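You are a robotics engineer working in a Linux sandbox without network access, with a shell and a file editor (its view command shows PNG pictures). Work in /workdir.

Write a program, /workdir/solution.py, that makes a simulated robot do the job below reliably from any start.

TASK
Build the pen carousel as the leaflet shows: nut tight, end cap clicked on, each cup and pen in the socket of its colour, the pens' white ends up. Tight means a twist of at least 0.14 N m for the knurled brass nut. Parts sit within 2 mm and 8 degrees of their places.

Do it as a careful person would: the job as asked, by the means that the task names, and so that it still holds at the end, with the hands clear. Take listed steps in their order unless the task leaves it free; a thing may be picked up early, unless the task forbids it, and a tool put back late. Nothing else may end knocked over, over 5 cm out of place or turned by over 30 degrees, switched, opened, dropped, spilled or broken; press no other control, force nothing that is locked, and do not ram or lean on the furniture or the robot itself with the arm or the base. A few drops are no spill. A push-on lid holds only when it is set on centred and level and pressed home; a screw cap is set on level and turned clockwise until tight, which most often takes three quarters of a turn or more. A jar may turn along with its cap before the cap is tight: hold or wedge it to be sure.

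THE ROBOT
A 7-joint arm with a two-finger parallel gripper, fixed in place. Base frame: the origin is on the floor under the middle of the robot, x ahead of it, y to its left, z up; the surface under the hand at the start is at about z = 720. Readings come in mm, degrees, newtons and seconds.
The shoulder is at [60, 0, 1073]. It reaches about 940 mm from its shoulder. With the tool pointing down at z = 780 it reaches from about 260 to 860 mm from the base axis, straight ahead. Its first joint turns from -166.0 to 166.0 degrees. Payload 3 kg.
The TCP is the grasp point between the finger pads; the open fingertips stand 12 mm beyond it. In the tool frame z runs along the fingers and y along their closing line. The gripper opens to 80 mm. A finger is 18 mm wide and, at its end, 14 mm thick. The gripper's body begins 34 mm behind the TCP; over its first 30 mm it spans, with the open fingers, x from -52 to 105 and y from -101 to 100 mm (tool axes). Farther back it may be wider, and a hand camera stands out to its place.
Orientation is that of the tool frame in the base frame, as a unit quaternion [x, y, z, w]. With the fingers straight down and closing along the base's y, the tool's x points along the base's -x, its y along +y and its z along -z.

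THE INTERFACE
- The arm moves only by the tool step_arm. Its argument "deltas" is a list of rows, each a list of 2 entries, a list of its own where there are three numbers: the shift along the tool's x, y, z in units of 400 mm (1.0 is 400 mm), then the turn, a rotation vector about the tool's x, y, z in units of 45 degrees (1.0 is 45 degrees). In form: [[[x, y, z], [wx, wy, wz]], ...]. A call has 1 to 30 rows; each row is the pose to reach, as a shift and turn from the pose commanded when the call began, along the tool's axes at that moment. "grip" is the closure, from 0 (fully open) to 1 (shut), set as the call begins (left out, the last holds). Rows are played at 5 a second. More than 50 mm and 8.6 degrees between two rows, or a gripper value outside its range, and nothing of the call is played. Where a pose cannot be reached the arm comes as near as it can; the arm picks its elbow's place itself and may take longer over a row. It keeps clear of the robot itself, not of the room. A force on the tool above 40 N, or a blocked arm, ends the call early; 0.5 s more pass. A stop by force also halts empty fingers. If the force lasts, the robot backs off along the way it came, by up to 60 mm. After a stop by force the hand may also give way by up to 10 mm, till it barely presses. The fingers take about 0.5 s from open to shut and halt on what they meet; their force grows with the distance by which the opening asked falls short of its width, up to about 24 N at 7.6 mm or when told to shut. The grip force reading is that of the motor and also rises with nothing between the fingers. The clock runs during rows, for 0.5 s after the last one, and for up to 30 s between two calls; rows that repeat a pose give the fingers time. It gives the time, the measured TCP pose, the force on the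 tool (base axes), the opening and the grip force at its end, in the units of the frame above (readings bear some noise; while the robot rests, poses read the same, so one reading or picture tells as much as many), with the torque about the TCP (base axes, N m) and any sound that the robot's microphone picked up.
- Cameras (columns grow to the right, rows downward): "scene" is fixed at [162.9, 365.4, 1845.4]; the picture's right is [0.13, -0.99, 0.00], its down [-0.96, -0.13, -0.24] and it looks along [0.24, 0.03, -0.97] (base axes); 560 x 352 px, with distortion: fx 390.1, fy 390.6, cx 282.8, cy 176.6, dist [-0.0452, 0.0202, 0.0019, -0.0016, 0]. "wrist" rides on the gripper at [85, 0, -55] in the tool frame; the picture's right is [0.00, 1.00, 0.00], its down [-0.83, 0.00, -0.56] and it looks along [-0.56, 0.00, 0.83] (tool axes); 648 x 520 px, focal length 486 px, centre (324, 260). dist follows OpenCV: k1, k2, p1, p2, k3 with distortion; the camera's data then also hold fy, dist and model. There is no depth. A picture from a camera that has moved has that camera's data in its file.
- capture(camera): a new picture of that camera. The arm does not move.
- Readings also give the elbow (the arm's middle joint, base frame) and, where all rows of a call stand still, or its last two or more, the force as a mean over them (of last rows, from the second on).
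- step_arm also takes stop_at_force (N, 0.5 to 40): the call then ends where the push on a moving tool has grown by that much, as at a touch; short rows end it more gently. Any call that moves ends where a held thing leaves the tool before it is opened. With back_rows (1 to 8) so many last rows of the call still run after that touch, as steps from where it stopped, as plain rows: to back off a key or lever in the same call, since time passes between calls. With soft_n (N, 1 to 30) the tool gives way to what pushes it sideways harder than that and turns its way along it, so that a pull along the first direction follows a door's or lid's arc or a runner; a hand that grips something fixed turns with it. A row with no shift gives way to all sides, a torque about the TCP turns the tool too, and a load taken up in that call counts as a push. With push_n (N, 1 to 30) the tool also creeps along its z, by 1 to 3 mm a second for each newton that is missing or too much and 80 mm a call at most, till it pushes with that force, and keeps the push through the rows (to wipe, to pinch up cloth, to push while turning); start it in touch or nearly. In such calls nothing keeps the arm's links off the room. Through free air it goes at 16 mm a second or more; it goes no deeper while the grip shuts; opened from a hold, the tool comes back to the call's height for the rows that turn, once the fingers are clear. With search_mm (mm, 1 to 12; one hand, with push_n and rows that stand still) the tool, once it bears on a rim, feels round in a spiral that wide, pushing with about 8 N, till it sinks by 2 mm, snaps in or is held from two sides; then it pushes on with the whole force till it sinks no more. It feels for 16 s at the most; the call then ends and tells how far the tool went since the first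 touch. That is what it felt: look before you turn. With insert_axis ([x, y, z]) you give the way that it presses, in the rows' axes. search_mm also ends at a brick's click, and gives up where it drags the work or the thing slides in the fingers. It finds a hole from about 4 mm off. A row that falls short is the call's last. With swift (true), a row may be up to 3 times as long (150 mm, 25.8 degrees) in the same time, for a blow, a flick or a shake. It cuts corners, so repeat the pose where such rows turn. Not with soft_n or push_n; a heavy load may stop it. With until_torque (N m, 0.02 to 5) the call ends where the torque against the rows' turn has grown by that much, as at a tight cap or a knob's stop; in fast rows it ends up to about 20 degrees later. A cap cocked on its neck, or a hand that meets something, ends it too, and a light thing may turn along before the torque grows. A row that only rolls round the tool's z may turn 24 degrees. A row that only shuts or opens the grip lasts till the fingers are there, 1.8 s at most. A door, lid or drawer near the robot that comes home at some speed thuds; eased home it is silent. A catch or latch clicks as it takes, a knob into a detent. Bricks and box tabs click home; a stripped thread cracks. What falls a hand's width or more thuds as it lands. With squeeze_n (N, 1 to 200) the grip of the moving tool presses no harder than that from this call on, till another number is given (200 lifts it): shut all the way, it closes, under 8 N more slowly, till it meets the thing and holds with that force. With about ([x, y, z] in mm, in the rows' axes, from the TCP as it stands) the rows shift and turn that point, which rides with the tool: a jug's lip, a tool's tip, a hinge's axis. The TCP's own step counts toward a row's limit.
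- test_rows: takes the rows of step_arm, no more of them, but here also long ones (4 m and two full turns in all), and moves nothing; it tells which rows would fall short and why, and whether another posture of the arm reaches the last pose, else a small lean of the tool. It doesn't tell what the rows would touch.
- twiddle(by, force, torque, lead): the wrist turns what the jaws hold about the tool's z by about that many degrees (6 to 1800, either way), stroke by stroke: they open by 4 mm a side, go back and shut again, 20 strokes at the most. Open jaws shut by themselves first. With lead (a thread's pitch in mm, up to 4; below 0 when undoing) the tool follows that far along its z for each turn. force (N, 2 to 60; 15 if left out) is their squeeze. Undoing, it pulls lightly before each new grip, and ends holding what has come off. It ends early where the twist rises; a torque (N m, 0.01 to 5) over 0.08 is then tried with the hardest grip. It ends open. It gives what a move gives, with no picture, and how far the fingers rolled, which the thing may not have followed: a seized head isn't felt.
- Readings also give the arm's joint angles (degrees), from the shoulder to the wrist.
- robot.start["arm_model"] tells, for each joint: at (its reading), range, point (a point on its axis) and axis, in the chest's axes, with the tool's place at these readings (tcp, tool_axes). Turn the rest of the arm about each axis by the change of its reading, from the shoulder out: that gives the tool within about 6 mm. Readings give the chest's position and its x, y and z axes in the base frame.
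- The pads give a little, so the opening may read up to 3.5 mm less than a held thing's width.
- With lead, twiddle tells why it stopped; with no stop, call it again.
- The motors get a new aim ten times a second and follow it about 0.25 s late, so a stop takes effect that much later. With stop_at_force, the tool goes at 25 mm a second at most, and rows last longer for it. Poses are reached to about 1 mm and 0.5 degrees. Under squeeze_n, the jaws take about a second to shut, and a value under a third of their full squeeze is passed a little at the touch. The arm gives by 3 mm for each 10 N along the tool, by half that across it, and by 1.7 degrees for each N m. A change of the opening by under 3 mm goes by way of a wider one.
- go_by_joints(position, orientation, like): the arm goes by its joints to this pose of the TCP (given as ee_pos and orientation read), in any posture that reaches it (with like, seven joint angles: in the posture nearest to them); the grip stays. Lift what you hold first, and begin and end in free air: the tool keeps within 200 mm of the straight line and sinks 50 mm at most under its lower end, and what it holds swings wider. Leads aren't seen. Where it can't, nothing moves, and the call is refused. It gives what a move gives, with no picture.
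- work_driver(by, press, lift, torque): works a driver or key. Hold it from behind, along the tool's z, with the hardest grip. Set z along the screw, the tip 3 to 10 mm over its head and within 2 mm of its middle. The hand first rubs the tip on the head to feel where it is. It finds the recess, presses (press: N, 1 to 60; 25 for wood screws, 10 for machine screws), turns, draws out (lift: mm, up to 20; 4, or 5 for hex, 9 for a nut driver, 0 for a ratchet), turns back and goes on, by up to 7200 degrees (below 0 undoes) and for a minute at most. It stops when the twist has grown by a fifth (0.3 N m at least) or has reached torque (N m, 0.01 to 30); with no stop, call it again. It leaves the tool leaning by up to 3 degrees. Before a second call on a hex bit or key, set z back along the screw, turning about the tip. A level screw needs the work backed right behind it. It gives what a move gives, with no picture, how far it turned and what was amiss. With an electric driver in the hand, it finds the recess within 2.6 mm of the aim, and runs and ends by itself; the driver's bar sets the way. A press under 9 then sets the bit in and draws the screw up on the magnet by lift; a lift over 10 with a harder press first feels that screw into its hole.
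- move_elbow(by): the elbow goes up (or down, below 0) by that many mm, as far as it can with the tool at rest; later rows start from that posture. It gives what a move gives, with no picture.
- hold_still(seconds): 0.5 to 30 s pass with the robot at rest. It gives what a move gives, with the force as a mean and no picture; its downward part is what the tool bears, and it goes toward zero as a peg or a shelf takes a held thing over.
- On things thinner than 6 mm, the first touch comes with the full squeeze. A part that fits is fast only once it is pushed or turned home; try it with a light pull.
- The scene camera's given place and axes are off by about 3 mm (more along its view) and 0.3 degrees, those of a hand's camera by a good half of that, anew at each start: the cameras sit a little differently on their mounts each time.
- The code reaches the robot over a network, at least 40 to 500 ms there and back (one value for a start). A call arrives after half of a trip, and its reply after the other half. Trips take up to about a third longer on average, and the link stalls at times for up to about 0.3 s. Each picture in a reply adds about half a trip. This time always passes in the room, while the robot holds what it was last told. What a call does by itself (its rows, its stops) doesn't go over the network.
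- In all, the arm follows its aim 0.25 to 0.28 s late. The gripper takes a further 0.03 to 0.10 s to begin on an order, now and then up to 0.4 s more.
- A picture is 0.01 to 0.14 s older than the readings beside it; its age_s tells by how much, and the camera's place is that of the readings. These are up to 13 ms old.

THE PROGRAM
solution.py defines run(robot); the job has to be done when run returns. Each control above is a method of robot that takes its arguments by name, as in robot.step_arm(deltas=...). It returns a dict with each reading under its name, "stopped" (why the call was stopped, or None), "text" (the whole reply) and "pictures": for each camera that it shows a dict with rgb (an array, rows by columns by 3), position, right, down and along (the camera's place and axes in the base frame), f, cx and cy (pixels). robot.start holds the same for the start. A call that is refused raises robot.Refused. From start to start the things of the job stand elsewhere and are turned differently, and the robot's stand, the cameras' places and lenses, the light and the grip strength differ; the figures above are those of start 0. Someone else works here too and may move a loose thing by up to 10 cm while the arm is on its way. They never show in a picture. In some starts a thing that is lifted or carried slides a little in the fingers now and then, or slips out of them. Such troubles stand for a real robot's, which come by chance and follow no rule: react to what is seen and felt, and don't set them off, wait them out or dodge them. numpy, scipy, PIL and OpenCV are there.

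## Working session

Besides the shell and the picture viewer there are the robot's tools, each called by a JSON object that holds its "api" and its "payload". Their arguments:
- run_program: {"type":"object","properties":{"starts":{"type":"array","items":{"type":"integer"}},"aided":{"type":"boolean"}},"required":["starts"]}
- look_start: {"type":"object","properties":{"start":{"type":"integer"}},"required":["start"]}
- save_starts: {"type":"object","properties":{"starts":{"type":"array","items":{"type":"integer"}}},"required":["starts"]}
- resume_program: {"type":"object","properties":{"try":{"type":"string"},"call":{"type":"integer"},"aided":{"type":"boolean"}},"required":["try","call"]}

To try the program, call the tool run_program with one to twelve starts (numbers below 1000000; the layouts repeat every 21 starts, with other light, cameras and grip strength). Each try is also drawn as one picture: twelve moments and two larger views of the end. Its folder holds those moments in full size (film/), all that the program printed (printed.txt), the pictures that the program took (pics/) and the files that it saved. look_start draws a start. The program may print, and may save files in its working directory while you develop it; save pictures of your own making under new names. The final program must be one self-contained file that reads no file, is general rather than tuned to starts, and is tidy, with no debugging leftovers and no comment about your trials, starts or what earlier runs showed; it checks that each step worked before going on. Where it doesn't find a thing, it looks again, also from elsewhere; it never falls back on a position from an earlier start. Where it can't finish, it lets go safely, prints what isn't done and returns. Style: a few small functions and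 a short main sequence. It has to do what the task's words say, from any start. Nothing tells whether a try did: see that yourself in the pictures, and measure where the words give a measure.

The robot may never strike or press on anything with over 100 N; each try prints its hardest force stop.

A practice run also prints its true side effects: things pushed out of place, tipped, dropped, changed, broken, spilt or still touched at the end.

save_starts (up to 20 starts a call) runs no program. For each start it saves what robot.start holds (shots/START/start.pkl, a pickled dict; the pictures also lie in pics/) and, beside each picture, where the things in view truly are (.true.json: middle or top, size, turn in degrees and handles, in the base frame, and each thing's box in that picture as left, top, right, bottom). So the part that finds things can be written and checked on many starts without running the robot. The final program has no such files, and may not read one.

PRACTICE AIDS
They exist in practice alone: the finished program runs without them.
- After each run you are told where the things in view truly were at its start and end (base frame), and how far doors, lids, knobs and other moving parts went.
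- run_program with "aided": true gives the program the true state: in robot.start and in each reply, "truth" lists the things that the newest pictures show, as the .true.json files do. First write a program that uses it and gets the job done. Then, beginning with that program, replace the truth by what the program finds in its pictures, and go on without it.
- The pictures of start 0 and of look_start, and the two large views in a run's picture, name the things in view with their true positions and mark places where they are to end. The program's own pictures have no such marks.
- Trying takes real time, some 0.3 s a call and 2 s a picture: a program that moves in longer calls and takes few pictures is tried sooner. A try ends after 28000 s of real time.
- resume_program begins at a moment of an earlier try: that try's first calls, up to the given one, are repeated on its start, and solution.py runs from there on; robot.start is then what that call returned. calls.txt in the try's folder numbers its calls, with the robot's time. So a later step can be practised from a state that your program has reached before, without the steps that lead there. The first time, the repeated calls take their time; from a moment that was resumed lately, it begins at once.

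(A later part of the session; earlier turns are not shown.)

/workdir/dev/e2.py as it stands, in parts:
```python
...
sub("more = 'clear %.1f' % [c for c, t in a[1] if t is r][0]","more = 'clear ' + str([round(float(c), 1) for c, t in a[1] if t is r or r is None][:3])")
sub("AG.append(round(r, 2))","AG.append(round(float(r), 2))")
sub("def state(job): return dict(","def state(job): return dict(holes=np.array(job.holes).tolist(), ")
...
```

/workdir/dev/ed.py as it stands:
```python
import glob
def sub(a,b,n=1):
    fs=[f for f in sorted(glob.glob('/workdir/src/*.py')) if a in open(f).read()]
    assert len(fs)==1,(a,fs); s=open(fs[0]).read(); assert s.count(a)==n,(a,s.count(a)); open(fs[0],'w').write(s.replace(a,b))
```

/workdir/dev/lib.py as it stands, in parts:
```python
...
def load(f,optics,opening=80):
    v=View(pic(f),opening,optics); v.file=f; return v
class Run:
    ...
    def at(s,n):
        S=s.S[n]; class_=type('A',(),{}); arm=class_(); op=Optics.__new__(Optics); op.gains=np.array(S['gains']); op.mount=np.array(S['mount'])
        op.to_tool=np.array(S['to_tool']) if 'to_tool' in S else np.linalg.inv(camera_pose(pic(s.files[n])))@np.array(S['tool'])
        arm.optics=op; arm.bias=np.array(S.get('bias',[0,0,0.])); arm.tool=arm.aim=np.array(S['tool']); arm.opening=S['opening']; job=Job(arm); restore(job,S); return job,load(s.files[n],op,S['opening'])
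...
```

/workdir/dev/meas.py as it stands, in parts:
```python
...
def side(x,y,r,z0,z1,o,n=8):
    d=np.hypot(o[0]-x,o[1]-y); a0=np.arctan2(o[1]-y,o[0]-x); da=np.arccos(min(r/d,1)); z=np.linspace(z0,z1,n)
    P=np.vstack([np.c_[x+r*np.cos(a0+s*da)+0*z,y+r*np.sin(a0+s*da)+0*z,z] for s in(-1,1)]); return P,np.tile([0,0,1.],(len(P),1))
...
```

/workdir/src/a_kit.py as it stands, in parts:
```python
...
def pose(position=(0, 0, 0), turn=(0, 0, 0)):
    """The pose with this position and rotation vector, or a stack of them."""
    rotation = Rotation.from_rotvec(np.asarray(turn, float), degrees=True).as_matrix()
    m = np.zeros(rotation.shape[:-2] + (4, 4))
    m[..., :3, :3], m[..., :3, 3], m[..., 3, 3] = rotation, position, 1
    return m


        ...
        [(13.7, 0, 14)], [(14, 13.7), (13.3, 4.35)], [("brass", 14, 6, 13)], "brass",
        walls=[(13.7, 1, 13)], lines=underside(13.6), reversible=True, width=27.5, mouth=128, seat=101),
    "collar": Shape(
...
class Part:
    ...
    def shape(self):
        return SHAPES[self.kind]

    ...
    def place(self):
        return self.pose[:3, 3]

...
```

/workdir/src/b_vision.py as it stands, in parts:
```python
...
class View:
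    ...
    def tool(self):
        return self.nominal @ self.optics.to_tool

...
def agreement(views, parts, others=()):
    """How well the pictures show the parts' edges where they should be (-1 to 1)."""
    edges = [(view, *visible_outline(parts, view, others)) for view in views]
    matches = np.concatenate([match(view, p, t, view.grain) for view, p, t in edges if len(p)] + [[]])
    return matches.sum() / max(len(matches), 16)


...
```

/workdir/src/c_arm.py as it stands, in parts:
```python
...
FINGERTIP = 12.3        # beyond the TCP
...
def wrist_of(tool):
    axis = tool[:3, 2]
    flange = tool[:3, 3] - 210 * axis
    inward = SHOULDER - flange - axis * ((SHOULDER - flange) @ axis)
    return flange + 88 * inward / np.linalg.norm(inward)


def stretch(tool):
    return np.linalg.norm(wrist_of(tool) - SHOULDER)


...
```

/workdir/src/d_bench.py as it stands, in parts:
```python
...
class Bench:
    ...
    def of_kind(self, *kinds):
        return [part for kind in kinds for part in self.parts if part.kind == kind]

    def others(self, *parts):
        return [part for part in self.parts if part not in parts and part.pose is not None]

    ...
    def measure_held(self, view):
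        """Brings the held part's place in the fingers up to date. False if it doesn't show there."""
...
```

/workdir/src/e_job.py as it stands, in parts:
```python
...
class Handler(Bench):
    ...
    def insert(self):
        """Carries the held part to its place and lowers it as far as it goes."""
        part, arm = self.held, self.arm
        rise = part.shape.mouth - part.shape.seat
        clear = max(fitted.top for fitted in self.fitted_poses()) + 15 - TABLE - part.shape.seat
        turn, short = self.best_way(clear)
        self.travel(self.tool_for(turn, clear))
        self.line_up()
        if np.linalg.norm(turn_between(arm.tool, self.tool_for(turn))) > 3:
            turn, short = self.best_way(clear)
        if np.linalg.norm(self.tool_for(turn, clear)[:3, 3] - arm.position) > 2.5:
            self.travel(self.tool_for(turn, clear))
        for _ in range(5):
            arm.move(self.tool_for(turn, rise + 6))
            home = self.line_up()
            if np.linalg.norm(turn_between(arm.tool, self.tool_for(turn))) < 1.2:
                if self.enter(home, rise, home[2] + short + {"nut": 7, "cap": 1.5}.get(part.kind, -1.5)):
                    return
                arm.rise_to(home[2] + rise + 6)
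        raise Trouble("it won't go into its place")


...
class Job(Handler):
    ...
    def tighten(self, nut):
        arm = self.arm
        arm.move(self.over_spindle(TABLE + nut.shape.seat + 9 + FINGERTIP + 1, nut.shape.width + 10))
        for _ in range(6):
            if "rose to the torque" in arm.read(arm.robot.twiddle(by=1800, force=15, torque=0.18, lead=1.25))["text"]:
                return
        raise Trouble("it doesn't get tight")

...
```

```bash
cd /workdir/dev && python - <<'E'
from ed import sub
sub("width=27.5, mouth=128, seat=101)","width=27.5, mouth=128, seat=102.5)")
sub("nut.shape.seat + 9 + FINGERTIP + 1,","nut.shape.seat + 9 + FINGERTIP,")
sub('{"nut": 7, "cap": 1.5}','{"nut": 6.5, "cap": 1.5}')
sub("AG.append(round(float(r), 2))","AG.append(round(float(r), 2))")
E
grep -A42 "> fit  collar" /tmp/f0/log.txt | grep -v '^ *[0-9]* *\(\. \|test None\|PIC\)' | tail -n +12 | cut -c1-170; cat > t12.py <<'E'
from lib import *
import re,time
for name in sys.argv[1:]:
    r=Run(name); last=None; out=[]
    for n in sorted(r.S):
        h=r.S[n]['held']
        if h and (h!=last or 'cup' in h):
            last=h; job,v=r.at(n); p=job.held; p.pose=v.tool@job.in_tool; a=job.in_tool; t=time.time(); ok=job.measure_held(v); b=job.in_tool
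            out.append(f"{h[:8]} {agreement([v],[p],job.others(p)):.2f} {(b-a)[:3,3].round(1)}{np.degrees((b-a)[:2,2]).round(1)}".replace('  ',' '))
    print(name,'; '.join(out),round(time.time()-t,1))
E
OMP_NUM_THREADS=1 python t12.py 016_start1 016_start3 &
OMP_NUM_THREADS=1 python t12.py 016_start6 016_start9; wait
```

```text
 146   < measure_held  = True in_tool [ 4.3   0.04 11.86] axis [-6.3 -0. ] 
 146   < measure_carousel  = True turntable[414.2 559.3 744. ]52.5/0.0 
 150   < measure_held  = True in_tool [ 4.24 -0.04 11.86] axis [-6.3  0. ] 
 150   < measure_carousel  = True turntable[414.2 559.3 744. ]52.5/0.0 
 154   < enter  = False  
 157   < measure_held  = True in_tool [ 3.93 -0.   12.13] axis [-6.1 -0. ] 
016_start6 bearing 0.94 [-0.3 0. -0.1][ 0.1 -0.1]; turntabl 0.90 [-0.1 0.1 -0.2][-0.2 -0. ]; sleeve 0.60 [-0.4 -0. -0.4][0.8 0.1]; ring 0.80 [ 0.  0.1 -0.3][ 0. -0.1]; collar 0.74 [ 0.3 0.1 -0.4][ 0.2 -0.2]; nut 0.87 [-0.2 -0. -0.5][-0.5 1. ]; cap 0.78 [-0.8 0.  0.2][-0.3 0.1]; red cup 0.81 [-0.8 -0. -0.4][ 1. -0.]; red cup 0.81 [ 0.4 -0. -1.2][0.7 0.2]; orange c 0.70 [-0.8 -0. -0.3][0.5 0.1]; orange c 0.71 [-0.7 -0.4 0.5][0.1 0.4]; yellow c 0.74 [-1.6 -0. -0.2][ 0.8 -0.1]; yellow c 0.76 [ 0. -0. 0.][-0. 0.]; green cu 0.73 [-1.6 -0.2 -0.1][0.8 0.2]; green cu 0.79 [-0.8 -0.4 0.6][0.4 0.3]; green cu 0.74 [-1.7 -0.1 0. ][0.9 0.1]; green cu 0.80 [-0.2 -0.1 0. ][0.1 0.1]; blue cup 0.81 [-0.9 -0.1 0.2][-0.  0.2]; blue cup 0.80 [ 0.8 0.2 -0.5][-0.1 -0.2]; blue cup 0.91 [-1.3 0.1 -5.8][ 2.8 -0.2]; purple c 0.76 [-0.7 0.1 3.5][ 0.2 -0.1]; purple c 0.82 [-1.4 0.4 0.4][ 1.3 -0.5]; purple c 0.80 [-0. 0. 0.][0. 0.]; red pen 0.69 [ 0.2 -0.3 -0.4][0.4 0.1]; yellow p 0.71 [-0.2 -0.5 -0.4][0.1 0.2]; green pe 0.70 [-0.9 -0.2 0.9][0.4 0.1]; purple p 0.77 [-0.3 0.9 -1.4][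 0.3 -0.4] 0.6
016_start9 bearing 0.88 [ 0.2 -0.1 -0.2][ 0. -0.]; turntabl 0.90 [0.2 0. 0.2][-0. -0.1]; sleeve 0.67 [ 0.2 -0.1 -0.5][0.3 0.1]; ring 0.83 [ 0.1 -0.1 -0.2][ 0. -0.1]; collar 0.73 [ 0.1 -0.1 -0.6][-0.3 -0.2]; nut 0.79 [ 0.6 -0. -0.2][-0.5 0.1]; cap 0.86 [-1.3 -0.1 0.5][-0.2 -0.2]; red cup 0.79 [-1.4 -0.1 0.4][0.1 0.2]; red cup 0.84 [ 0.9 -0.3 -1.6][1. 0.3]; orange c 0.83 [-0.2 0.1 -1.7][ 1.5 -0.3]; orange c 0.87 [ 0.1 0. -0.2][ 0.1 -0. ]; yellow c 0.82 [-0.1 0. -0.5][ 0.4 -0.1]; yellow c 0.84 [ 0.1 -0. -1.4][1.3 0. ]; yellow c 0.86 [ 0. 0. -0.][ 0. -0.]; green cu 0.79 [-1.6 -0.2 5. ][0.2 0. ]; green cu 0.81 [-0.2 -0.2 -0.2][0.4 0.2]; blue cup 0.72 [ 0.3 -0.1 -0.4][0.3 0.1]; blue cup 0.84 [ 0.2 0. -0.1][-0. -0.]; purple c 0.72 [-0.3 -0.1 0.2][-0.3 0. ]; purple c 0.82 [ 0.1 -0. -0.1][-0. 0.]; red pen 0.77 [ 1.5 -0.6 -1. ][0.2 0.3]; orange p 0.74 [ 1.1 -0.4 -0.6][0.1 0.1]; green pe 0.74 [ 1.4 0.2 -0.7][-0.1 -0.1]; purple p 0.72 [-0.6 0.4 -0. ][ 0. -0.3] 0.7
016_start1 bearing 0.94 [-0.  0.  0.1][ 0.1 -0.3]; turntabl 0.86 [0.1 0.1 0. ][-0.1 -0. ]; sleeve 0.71 [ 0.1 -0.3 -0.6][-0.1 0.4]; ring 0.75 [ 0.3 0. -0.4][-0.1 -0.1]; collar 0.72 [ 0.9 0. -0.6][ 0.1 -0.1]; nut 0.81 [-0.  0.1 0.3][-0.2 -0.2]; cap 0.83 [-0.9 0.  0.5][-0.3 -0.1]; red cup 0.78 [-0.8 0.1 0.1][ 0.5 -0.1]; red cup 0.77 [ 0.1 -0. -0. ][0. 0.]; orange c 0.83 [-0.5 -0. -1.3][1.3 0.1]; orange c 0.90 [ 0.3 0.1 -0.6][ 0.4 -0.1]; yellow c 0.87 [-0.9 0.3 0.6][ 0.1 -0.2]; yellow c 0.87 [ 0.3 0.1 -0.2][-0.1 0. ]; green cu 0.68 [-0.8 -0.4 -0.2][0.8 0.4]; green cu 0.81 [ 0.7 0.2 -1.2][ 0.7 -0.2]; green cu 0.66 [-0.7 -0. -0.4][0.5 0. ]; blue cup 0.77 [-0.9 0.1 -0.2][ 1. -0.1]; blue cup 0.75 [-0.4 0.2 0. ][ 0.4 -0.3]; purple c 0.77 [-0. -0.1 -1.5][1.5 0.2]; purple c 0.81 [-0.  0.  0.2][-0.1 0. ]; red pen 0.69 [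 0.9 -0.4 -1. ][-0.1 0.2]; orange p 0.71 [ 1.7 0.4 -1.4][ 0.3 -0.1]; yellow p 0.68 [ 0.4 -0.3 -0.6][0.2 0.1]; green pe 0.69 [ 0.5 -0.1 -1.1][0.4 0.1]; purple p 0.72 [ 0.7 0.9 -1.2][ 0.3 -0.5] 0.6
016_start3 bearing 0.94 [ 0.  0.1 -0.1][ 0.1 -0.1]; turntabl 0.87 [-0.  0. -0.1][0. 0.]; sleeve 0.71 [-0.1 0.5 -0.6][ 0.6 -0.6]; ring 0.81 [-0.1 0. -0.2][-0. -0.]; collar 0.81 [ 0.6 0. -0.7][ 0. -0.]; nut 0.85 [ 0.2 0. -0.1][-0.3 -0. ]; cap 0.87 [-0.7 0.  0.2][-0.2 0.2]; red cup 0.81 [-1.8 -0.3 -0.2][1.1 0.2]; red cup 0.77 [-1.5 -0.5 0.9][0.4 0.3]; orange c 0.72 [-0. -0.1 -0.1][-0.3 0.2]; orange c 0.78 [-1.7 -0.4 0.9][0.6 0.4]; yellow c 0.79 [-1.  0.2 -0.3][ 0.7 -0.4]; yellow c 0.83 [ 0.5 0. -1.5][ 1.1 -0. ]; yellow c 0.85 [-0.1 0.  0.2][-0.1 0. ]; green cu 0.81 [-0.9 0.1 -0.6][ 0.6 -0. ]; green cu 0.82 [-0.1 -0.1 0. ][0.1 0.1]; blue cup 0.73 [-0.3 -0.2 0.4][0. 0.3]; blue cup 0.77 [-0.7 -0.4 0. ][0.6 0.4]; purple c 0.81 [-0.9 0.1 0.3][0.4 0.2]; purple c 0.73 [-0.2 0.2 -0.2][ 0.1 -0.3]; red pen 0.73 [ 1.2 -0.5 -0.8][0.2 0.3]; orange p 0.73 [ 1.9 0. -0.7][0. 0.]; yellow p 0.79 [ 0.3 0.1 -1.5][ 0.7 -0. ]; green pe 0.73 [-0.2 0.2 -0.5][ 0.1 -0.1] 0.7
```

```bash
cd /workdir && cat src/[a-y]_*.py src/z_dev.py > solution.py && python -c "import solution"
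```

```text
(no output)
```

{"api": "run_program", "payload": {"starts": [2,5,7,8]}}

```text
start 2: the program ran to its end; ended at 895 s after 440 calls; force stops 0; side effects: none; picture: runs/017_start2/film.png
truly, at the start (base frame, mm): carousel foot middle [554.0, 336.0, 784.0], turned -44.0 degrees; sealed bearing middle [397.0, 272.0, 725.0], turned -157.0 degrees; carousel turntable middle [408.0, 491.0, 754.0], turned -33.0 degrees; wooden sleeve middle [246.0, 424.0, 743.0], turned 161.0 degrees; pen ring middle [468.0, 193.0, 728.0], turned 0.0 degrees; nylon collar middle [872.0, 128.0, 724.0], turned -163.0 degrees; red clip cup middle [624.0, 23.0, 741.0], turned 127.0 degrees; red felt pen middle [771.0, 183.0, 795.0], turned -11.0 degrees; orange clip cup middle [369.0, 703.0, 741.0], turned 128.0 degrees; orange felt pen middle [715.0, 143.0, 795.0], turned -11.0 degrees; yellow clip cup middle [171.0, 473.0, 741.0], turned -33.0 degrees; yellow felt pen middle [762.0, 134.0, 795.0], turned -11.0 degrees; green clip cup middle [643.0, 260.0, 741.0], turned 112.0 degrees; green felt pen middle [781.0, 232.0, 795.0], turned -11.0 degrees; blue clip cup middle [310.0, 330.0, 741.0], turned 159.0 degrees; blue felt pen middle [724.0, 192.0, 795.0], turned -11.0 degrees
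truly, at the end (base frame, mm): carousel foot middle [554.0, 336.0, 784.0], turned -44.0 degrees; carousel turntable middle [554.0, 336.0, 778.0], turned -52.0 degrees; pen ring middle [553.0, 336.0, 804.0], turned 7.0 degrees; nylon collar middle [872.0, 128.0, 724.0], turned -163.0 degrees; red clip cup middle [624.0, 23.0, 741.0], turned 127.0 degrees; red felt pen middle [772.0, 183.0, 795.0], turned -11.0 degrees; orange clip cup middle [369.0, 703.0, 741.0], turned 128.0 degrees; orange felt pen middle [715.0, 143.0, 795.0], turned -11.0 degrees; yellow clip cup middle [171.0, 473.0, 741.0], turned -33.0 degrees; yellow felt pen middle [762.0, 134.0, 795.0], turned -11.0 degrees; green clip cup middle [724.0, -4.0, 741.0], turned 90.0 degrees; green felt pen middle [781.0, 232.0, 795.0], turned -11.0 degrees; blue clip cup middle [310.0, 330.0, 741.0], turned 159.0 degrees; blue felt pen middle [724.0, 192.0, 795.0], turned -15.0 degrees; purple clip cup middle [247.0, 655.0, 741.0], turned -74.0 degrees; purple felt pen middle [734.0, 242.0, 795.0], turned -11.0 degrees
turntable: it slipped out of the fingers
turntable: it slipped out of the fingers
sleeve: it isn't where it was
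collar: it isn't between the fingers
collar: it isn't between the fingers
collar: it isn't between the fingers
collar: it isn't between the fingers
collar: it isn't between the fingers
collar: it isn't between the fingers
Stopped: the collar isn't fitted
Not fitted: collar, nut, cap, red cup, orange cup, yellow cup, green cup, blue cup, purple cup, red pen, orange pen, yellow pen, green pen, blue pen, purple pen
calls 440 clock 894.4 cpu 230

start 5: the program ran to its end; ended at 1067 s after 547 calls; force stops 0; side effects: none; picture: runs/017_start5/film.png
truly, at the start (base frame, mm): carousel foot middle [560.0, 511.0, 784.0], turned -20.0 degrees; sealed bearing middle [385.0, 481.0, 725.0], turned 142.0 degrees; carousel turntable middle [337.0, 710.0, 754.0], turned -31.0 degrees; wooden sleeve middle [395.0, 377.0, 743.0], turned -160.0 degrees; pen ring middle [777.0, 239.0, 728.0], turned 142.0 degrees; nylon collar middle [627.0, 83.0, 724.0], turned 95.0 degrees; red clip cup middle [686.0, 155.0, 741.0], turned 98.0 degrees; red felt pen middle [718.0, 324.0, 795.0], turned -49.0 degrees; orange clip cup middle [197.0, 577.0, 741.0], turned -36.0 degrees; orange felt pen middle [649.0, 327.0, 795.0], turned -49.0 degrees; yellow clip cup middle [290.0, 468.0, 741.0], turned 44.0 degrees; yellow felt pen middle [681.0, 291.0, 795.0], turned -49.0 degrees; green clip cup middle [518.0, 328.0, 741.0], turned -178.0 degrees; green felt pen middle [756.0, 357.0, 795.0], turned -49.0 degrees; blue clip cup middle [586.0, 275.0, 741.0], turned -63.0 degrees; blue felt pen middle [687.0, 360.0, 795.0], turned -49.0 degrees
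truly, at the end (base frame, mm): carousel turntable middle [559.0, 511.0, 778.0], turned -51.0 degrees; pen ring middle [559.0, 511.0, 804.0], turned -171.0 degrees; nylon collar middle [560.0, 511.0, 816.0], turned 135.0 degrees; red clip cup middle [505.0, 467.0, 771.0], turned 129.0 degrees; red felt pen middle [534.0, 490.0, 817.0], turned -55.0 degrees; orange clip cup middle [571.0, 442.0, 771.0], turned -5.0 degrees; orange felt pen middle [565.0, 478.0, 817.0], turned 5.0 degrees; yellow clip cup middle [625.0, 485.0, 771.0], turned 151.0 degrees; yellow felt pen middle [590.0, 499.0, 817.0], turned -77.0 degrees; green clip cup middle [614.0, 555.0, 771.0], turned -11.0 degrees; green felt pen middle [585.0, 531.0, 818.0], turned 35.0 degrees; blue clip cup middle [548.0, 580.0, 771.0], turned 142.0 degrees; blue felt pen middle [554.0, 544.0, 817.0], turned 28.0 degrees; purple clip cup middle [494.0, 536.0, 771.0], turned 89.0 degrees; purple felt pen middle [528.0, 522.0, 817.0], turned -25.0 degrees; knurled brass nut middle [560.0, 511.0, 829.0], turned -174.0 degrees
sleeve: it isn't where it was
The carousel is built.
calls 547 clock 1067.3 cpu 252

start 7: the program ran to its end; ended at 1002 s after 515 calls; force stops 0; side effects: none; picture: runs/017_start7/film.png
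truly, at the start (base frame, mm): carousel foot middle [413.0, 392.0, 784.0], turned -27.0 degrees; sealed bearing middle [21.0, 546.0, 725.0], turned -1.0 degrees; carousel turntable middle [250.0, 558.0, 754.0], turned -36.0 degrees; wooden sleeve middle [367.0, 164.0, 743.0], turned 119.0 degrees; pen ring middle [268.0, 307.0, 728.0], turned -151.0 degrees; nylon collar middle [457.0, 111.0, 724.0], turned -160.0 degrees; red clip cup middle [469.0, 190.0, 741.0], turned 24.0 degrees; red felt pen middle [582.0, 273.0, 795.0], turned -39.0 degrees; orange clip cup middle [37.0, 656.0, 741.0], turned 141.0 degrees; orange felt pen middle [513.0, 264.0, 795.0], turned -39.0 degrees; yellow clip cup middle [126.0, 695.0, 741.0], turned -144.0 degrees; yellow felt pen middle [550.0, 234.0, 795.0], turned -39.0 degrees; green clip cup middle [728.0, 265.0, 741.0], turned 110.0 degrees; green felt pen middle [613.0, 312.0, 795.0], turned -39.0 degrees; blue clip cup middle [185.0, 382.0, 741.0], turned 40.0 degrees; blue felt pen middle [545.0, 303.0, 795.0], turned -39.0 degrees
truly, at the end (base frame, mm): carousel turntable middle [413.0, 391.0, 778.0], turned -68.0 degrees; pen ring middle [413.0, 391.0, 804.0], turned 172.0 degrees; nylon collar middle [413.0, 392.0, 816.0], turned -127.0 degrees; red clip cup middle [348.0, 365.0, 771.0], turned -17.0 degrees; red felt pen middle [383.0, 379.0, 817.0], turned -17.0 degrees; orange clip cup middle [403.0, 322.0, 771.0], turned 140.0 degrees; orange felt pen middle [408.0, 358.0, 817.0], turned -18.0 degrees; yellow clip cup middle [468.0, 348.0, 771.0], turned 102.0 degrees; yellow felt pen middle [439.0, 371.0, 817.0], turned -85.0 degrees; green clip cup middle [478.0, 417.0, 771.0], turned -63.0 degrees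; green felt pen middle [444.0, 403.0, 817.0], turned -70.0 degrees; blue clip cup middle [423.0, 460.0, 771.0], turned 61.0 degrees; blue felt pen middle [418.0, 424.0, 817.0], turned 27.0 degrees; purple clip cup middle [359.0, 434.0, 771.0], turned 36.0 degrees; purple felt pen middle [387.0, 412.0, 817.0], turned -40.0 degrees; knurled brass nut middle [413.0, 392.0, 829.0], turned -8.0 degrees
The carousel is built.
calls 515 clock 1002.3 cpu 243

start 8: the program ran to its end; ended at 1083 s after 534 calls; force stops 0; side effects: none; picture: runs/017_start8/film.png
truly, at the start (base frame, mm): carousel foot middle [519.0, 454.0, 784.0], turned -51.0 degrees; sealed bearing middle [358.0, 411.0, 725.0], turned 20.0 degrees; carousel turntable middle [304.0, 672.0, 754.0], turned -19.0 degrees; wooden sleeve middle [314.0, 345.0, 743.0], turned -100.0 degrees; pen ring middle [422.0, 307.0, 728.0], turned -35.0 degrees; nylon collar middle [575.0, 349.0, 724.0], turned 58.0 degrees; red clip cup middle [535.0, 135.0, 741.0], turned -175.0 degrees; red felt pen middle [711.0, 295.0, 795.0], turned -22.0 degrees; orange clip cup middle [175.0, 507.0, 741.0], turned 10.0 degrees; orange felt pen middle [648.0, 266.0, 795.0], turned -22.0 degrees; yellow clip cup middle [174.0, 815.0, 741.0], turned -40.0 degrees; yellow felt pen middle [693.0, 248.0, 795.0], turned -22.0 degrees; green clip cup middle [727.0, 169.0, 741.0], turned -153.0 degrees; green felt pen middle [730.0, 342.0, 795.0], turned -22.0 degrees; blue clip cup middle [286.0, 436.0, 741.0], turned -47.0 degrees; blue felt pen middle [667.0, 313.0, 795.0], turned -22.0 degrees
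truly, at the end (base frame, mm): carousel turntable middle [519.0, 454.0, 778.0], turned -49.0 degrees; pen ring middle [519.0, 454.0, 804.0], turned -48.0 degrees; nylon collar middle [519.0, 454.0, 816.0], turned 69.0 degrees; red clip cup middle [466.0, 408.0, 771.0], turned -140.0 degrees; red felt pen middle [494.0, 432.0, 817.0], turned -2.0 degrees; orange clip cup middle [532.0, 386.0, 771.0], turned 43.0 degrees; orange felt pen middle [526.0, 422.0, 817.0], turned 88.0 degrees; yellow clip cup middle [585.0, 432.0, 771.0], turned 54.0 degrees; yellow felt pen middle [550.0, 444.0, 817.0], turned -48.0 degrees; green clip cup middle [571.0, 501.0, 771.0], turned 8.0 degrees; green felt pen middle [543.0, 476.0, 817.0], turned 28.0 degrees; blue clip cup middle [505.0, 523.0, 771.0], turned -179.0 degrees; blue felt pen middle [512.0, 486.0, 817.0], turned 66.0 degrees; purple clip cup middle [452.0, 477.0, 771.0], turned -20.0 degrees; purple felt pen middle [488.0, 464.0, 817.0], turned -2.0 degrees; knurled brass nut middle [519.0, 454.0, 829.0], turned 111.0 degrees
The carousel is built.
calls 534 clock 1083.1 cpu 236
```

View /workdir/runs/017_start5/film.png

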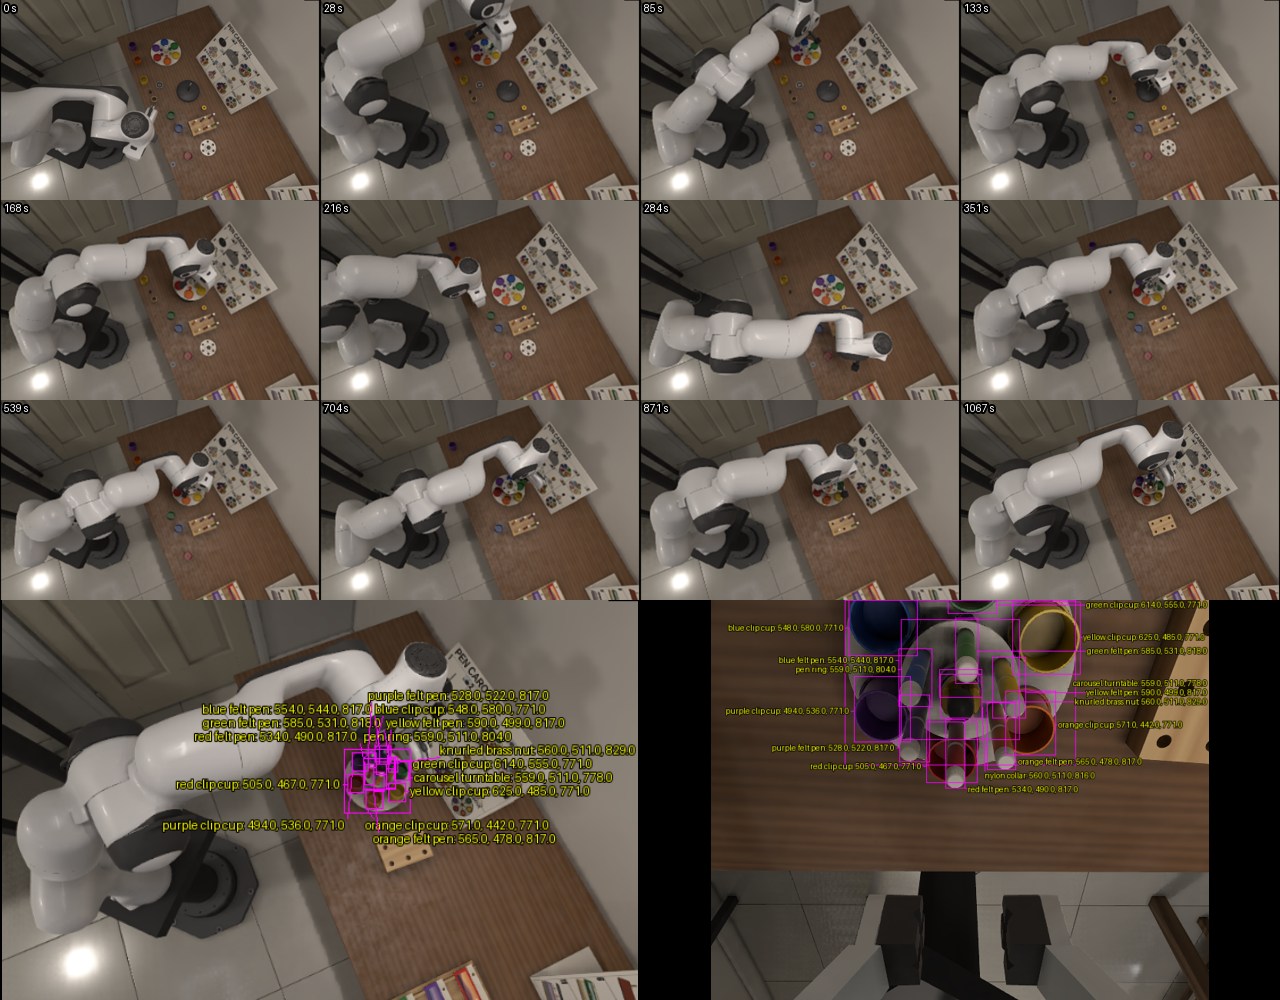

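```bash
cd /workdir; n=$(grep -n "> fit  collar" runs/017_start2/log.txt | head -1 | cut -d: -f1); sed -n "$n,$((n+28))p" runs/017_start2/log.txt | cut -c1-200; grep -B6 -A3 "left the tool" runs/017_start2/log.txt | cut -c1-200
```

```text
 242 > fit  collar[872.2 126.8 720. ]0.0/0.0 t=487
 242  > pick  collar[872.2 126.8 720. ]0.0/0.0 t=487
 243    test None
 243   < first_in_reach  = [872.2 126.8 735.8]roll156tilt15.0 clear [8.4] 
 244   . step16 {'grip': 0.0} [872.5, 128.0, 905.4] F[-0.3, -0.7, -0.4] w79.8 j28 
 245   . move0 {'by': 150} [873.4, 128.0, 906.1] F[0.5, 0.0, 0.7] w79.8 j19 out of reach, approached as far as the arm can: row 1
 246   . step3  [872.3, 128.0, 880.9] F[-0.5, 0.2, -0.3] w79.8 j18 
 247   PIC
 247    < measure collar[871.6 126.9 720. ]0.0/0.0 = True  [0.9]
 247   < locate collar[871.6 126.9 720. ]0.0/0.0 = True  
 248   . step5 {'grip': 0.48} [870.8, 128.3, 755.3] F[0.7, 0.1, -0.5] w41.4 j16 
 249   PIC
 249   < measure collar[871.7 127.1 720. ]0.0/0.0 = True  [0.92]
 250    . step2  [871.3, 129.1, 748.6] F[0.2, 0.3, 0.5] w41.4 j16 
 251    . step4 {'stop_at_force': 8} [874.2, 129.1, 745.3] F[-0.2, -0.3, -0.5] w41.4 j16 the forearm leant on something, up to 16 N
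 252    . step10 {'stop_at_force': 5} [876.7, 129.3, 747.8] F[0.4, 1.1, 0.6] w41.4 j16 the forearm leant on something, up to 40 N|hardest press of base, trunk or arm so far: 40 N|stopped in row 10: th
 253    . step1 {'grip': 1.0} [876.3, 128.5, 746.7] F[-0.3, -0.4, -1.2] w0.2 j16 the forearm leant on something, up to 7 N|hardest press of base, trunk or arm so far: 40 N
 253    ! take Trouble("it isn't between the fingers")
 253   ! pick Trouble("it isn't between the fingers")
 253  ! fit Trouble("it isn't between the fingers")
 253 > recover  collar[871.7 127.1 720. ]0.0/0.0 t=507
 254  . step1 {'grip': 0.5} [876.5, 128.9, 746.8] F[-0.3, -0.1, 0.2] w40.1 j16 the forearm leant on something, up to 6 N|hardest press of base, trunk or arm so far: 40 N
 254  > search  collar[871.7 127.1 720. ]-0.0/0.0 t=508
 255   . step11  [877.2, 129.7, 1099.7] F[-0.1, -0.2, 0.8] w40.1 j20 the forearm leant on something, up to 6 N|hardest press of base, trunk or arm so far: 40 N
 256   . step18 {'grip': 0.0} [466.0, 327.7, 1143.9] F[-0.1, -0.3, 0.4] w80.1 j16 hardest press of base, trunk or arm so far: 40 N
 257   PIC
 258   . step7 {'grip': 0.0} [552.9, 169.7, 1142.0] F[0.6, 0.2, -0.8] w80.1 j6 hardest press of base, trunk or arm so far: 40 N
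 259   PIC
 260   . step7 {'grip': 0.0} [580.6, -8.6, 1143.5] F[0.0, 0.8, 0.2] w80.1 j-4 hardest press of base, trunk or arm so far: 40 N
  94  < pick turntable[408.  490.3 720. ]-122.6/0.0 = None  
  94  > insert  t=214
  95     test None
  95    < first_in_reach  = [553.6 334.9 817.5]roll33tilt-0.0 clear [40.0] 
  95   < best_way  = [217.50,4.88]  
  96   . step6  [408.3, 491.2, 933.0] F[0.2, -0.1, 0.4] w21.7 j18 heard: thud
  97   . step8  [415.5, 484.9, 931.7] F[3.2, -2.6, 1.1] w0.1 j18 stopped in row 2: the held thing left the tool; the commanded pose is now the measured one
  97   ! insert Trouble('it slipped out of the fingers')
  97  ! fit Trouble('it slipped out of the fingers')
  97 > recover  turntable[408.  490.3 720. ]-122.6/0.0 t=218
--
 120   < take turntable[408.7 488.  720. ]-122.7/0.0 = None  
 120  < pick turntable[408.7 488.  720. ]-122.7/0.0 = None  
 120  > insert  t=257
 121     test None
 121    < first_in_reach  = [554.  335.7 817.5]roll34tilt-0.1 clear [40.0] 
 121   < best_way  = [217.50,4.68]  
 122   . step6  [408.3, 489.3, 931.0] F[-0.6, -0.1, -0.2] w0.0 j19 stopped in row 6: the held thing left the tool; the commanded pose is now the measured one
 122   ! insert Trouble('it slipped out of the fingers')
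 122  ! fit Trouble('it slipped out of the fingers')
 122 > recover  turntable[408.7 488.  720. ]-122.7/0.0 t=260
```

```bash
cd /workdir/dev && cat > t13.py <<'E'
from lib import *
r=Run('017_start2'); st=pickle.load(open('/workdir/shots/2/start.pkl','rb')); am=st['arm_model']
print({k:(v if k!='joints' else v[4:6]) for k,v in am.items()} if isinstance(am,dict) else am)
job,_=r.at(249)
for n in (250,251,252,253,254):
    rep=r.calls[n-1][2]; tool=pose(rep['ee_pos'],Rotation.from_quat(rep['orientation']).as_rotvec(degrees=True)); w=wrist_of(tool); ax=tool[:3,2]; inw=(w-(tool[:3,3]-210*ax))/88; side=np.cross(ax,inw); e=np.array(rep['elbow']); f=(e-w)/np.linalg.norm(e-w)
    print(n,rep['joint angles'],w.round(1),e,'stretch %.0f'%stretch(tool),side.round(2),[l for l in rep['text'].split('\n') if 'leant' in l])
    for p in job.of_kind('pen'):
        d=np.r_[p.place[:2],863]-w
        if np.linalg.norm(d)<150: print('    ',p.colour,'side %.0f'%(d@side),'toward elbow %.0f'%(d@f),'below %.0f'%(d@np.cross(side,f)),'radial %.0f'%np.linalg.norm(d-side*(d@side)))
E
OMP_NUM_THREADS=1 python t13.py | cut -c1-700
```

```text
{'at': [2.34, -11.99, 0.57, 149.01, 0.17, 42.97, 2.77], 'range': [[-164.0, 164.0], [-99.0, 99.0], [-164.0, 164.0], [6.0, 174.0], [-164.0, 164.0], [-33.0, 179.0], [-209.0, 119.0]], 'point': [[60.0, 0.0, 0.0], [60.0, 0.0, 0.0], [-5.6, -2.7, 309.1], [75.0, 1.4, 326.2], [396.8, 17.2, 101.6], [396.8, 17.2, 101.6], [484.7, 21.5, -5.4]], 'axis': [[0.0, 0.0, 1.0], [-0.0408, 0.9992, 0.0], [-0.2075, -0.0085, 0.9782], [-0.0505, 0.9987, -0.0021], [0.6809, 0.0329, -0.7316], [-0.0484, 0.9988, 0.0], [0.0001, 0.0, -1.0]], 'slides': [False, False, False, False, False, False, False], 'tcp': [484.7, 21.5, -105.4], 'tool_axes': [[-1.0, 0.0, -0.0001], [0.0, 1.0, 0.0], [0.0001, 0.0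, -1.0]]}
250 [1.6, 75.1, 15.8, 50.3, -29.3, 44.2, -141.7] [735.9 123.  931.6] [ 384.7   29.6 1075.6] stretch 701 [-0.2   0.97 -0.12] []
     red side 58 toward elbow -70 below -41 radial 77
     orange side 31 toward elbow -10 below -67 radial 68
     yellow side 13 toward elbow -50 below -53 radial 73
     green side 104 toward elbow -91 below -29 radial 87
     blue side 77 toward elbow -31 below -55 radial 60
     purple side 122 toward elbow -50 below -44 radial 58
251 [1.9, 76.5, 15.7, 48.3, -29.1, 44.2, -142.0] [737.3 122.5 927.1] [ 385.1   32.7 1066.6] stretch 704 [-0.2   0.97 -0.12] ['the forearm leant on something, up to 16 N']
     red side 58 toward elbow -67 below -38 radial 73
     orange side 31 toward elbow -7 below -63 radial 64
     yellow side 13 toward elbow -47 below -50 radial 68
     green side 104 toward elbow -87 below -26 radial 83
     blue side 77 toward elbow -27 below -52 radial 56
     purple side 123 toward elbow -45 below -40 radial 54
252 [1.7, 76.1, 15.7, 49.1, -29.2, 42.9, -141.6] [736.7 121.6 927.2] [ 385.5   33.2 1073.4] stretch 703 [-0.2   0.97 -0.11] ['the forearm leant on something, up to 40 N']
     red side 59 toward elbow -68 below -37 radial 73
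     orange side 32 toward elbow -9 below -63 radial 64
     yellow side 13 toward elbow -49 below -49 radial 68
     green side 105 toward elbow -88 below -25 radial 84
     blue side 78 toward elbow -28 below -51 radial 56
     purple side 123 toward elbow -47 below -40 radial 54
253 [1.6, 76.3, 15.9, 48.7, -29.0, 43.3, -141.9] [737.3 120.7 926.9] [ 384.1   30.6 1070.6] stretch 703 [-0.2   0.97 -0.11] ['the forearm leant on something, up to 7 N']
     red side 60 toward elbow -68 below -37 radial 73
     orange side 33 toward elbow -8 below -63 radial 63
     yellow side 14 toward elbow -48 below -49 radial 68
     green side 106 toward elbow -88 below -26 radial 83
     blue side 78 toward elbow -28 below -51 radial 56
     purple side 124 toward elbow -46 below -40 radial 54
254 [1.6, 76.4, 15.9, 48.7, -29.0, 43.3, -141.9] [737.2 121.  926.7] [ 385.3   32.2 1068.6] stretch 703 [-0.2   0.97 -0.11] ['the forearm leant on something, up to 6 N']
     red side 60 toward elbow -67 below -37 radial 73
     orange side 32 toward elbow -7 below -63 radial 63
     yellow side 14 toward elbow -48 below -49 radial 68
     green side 106 toward elbow -88 below -26 radial 83
     blue side 78 toward elbow -27 below -51 radial 55
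     purple side 124 toward elbow -46 below -40 radial 54
```

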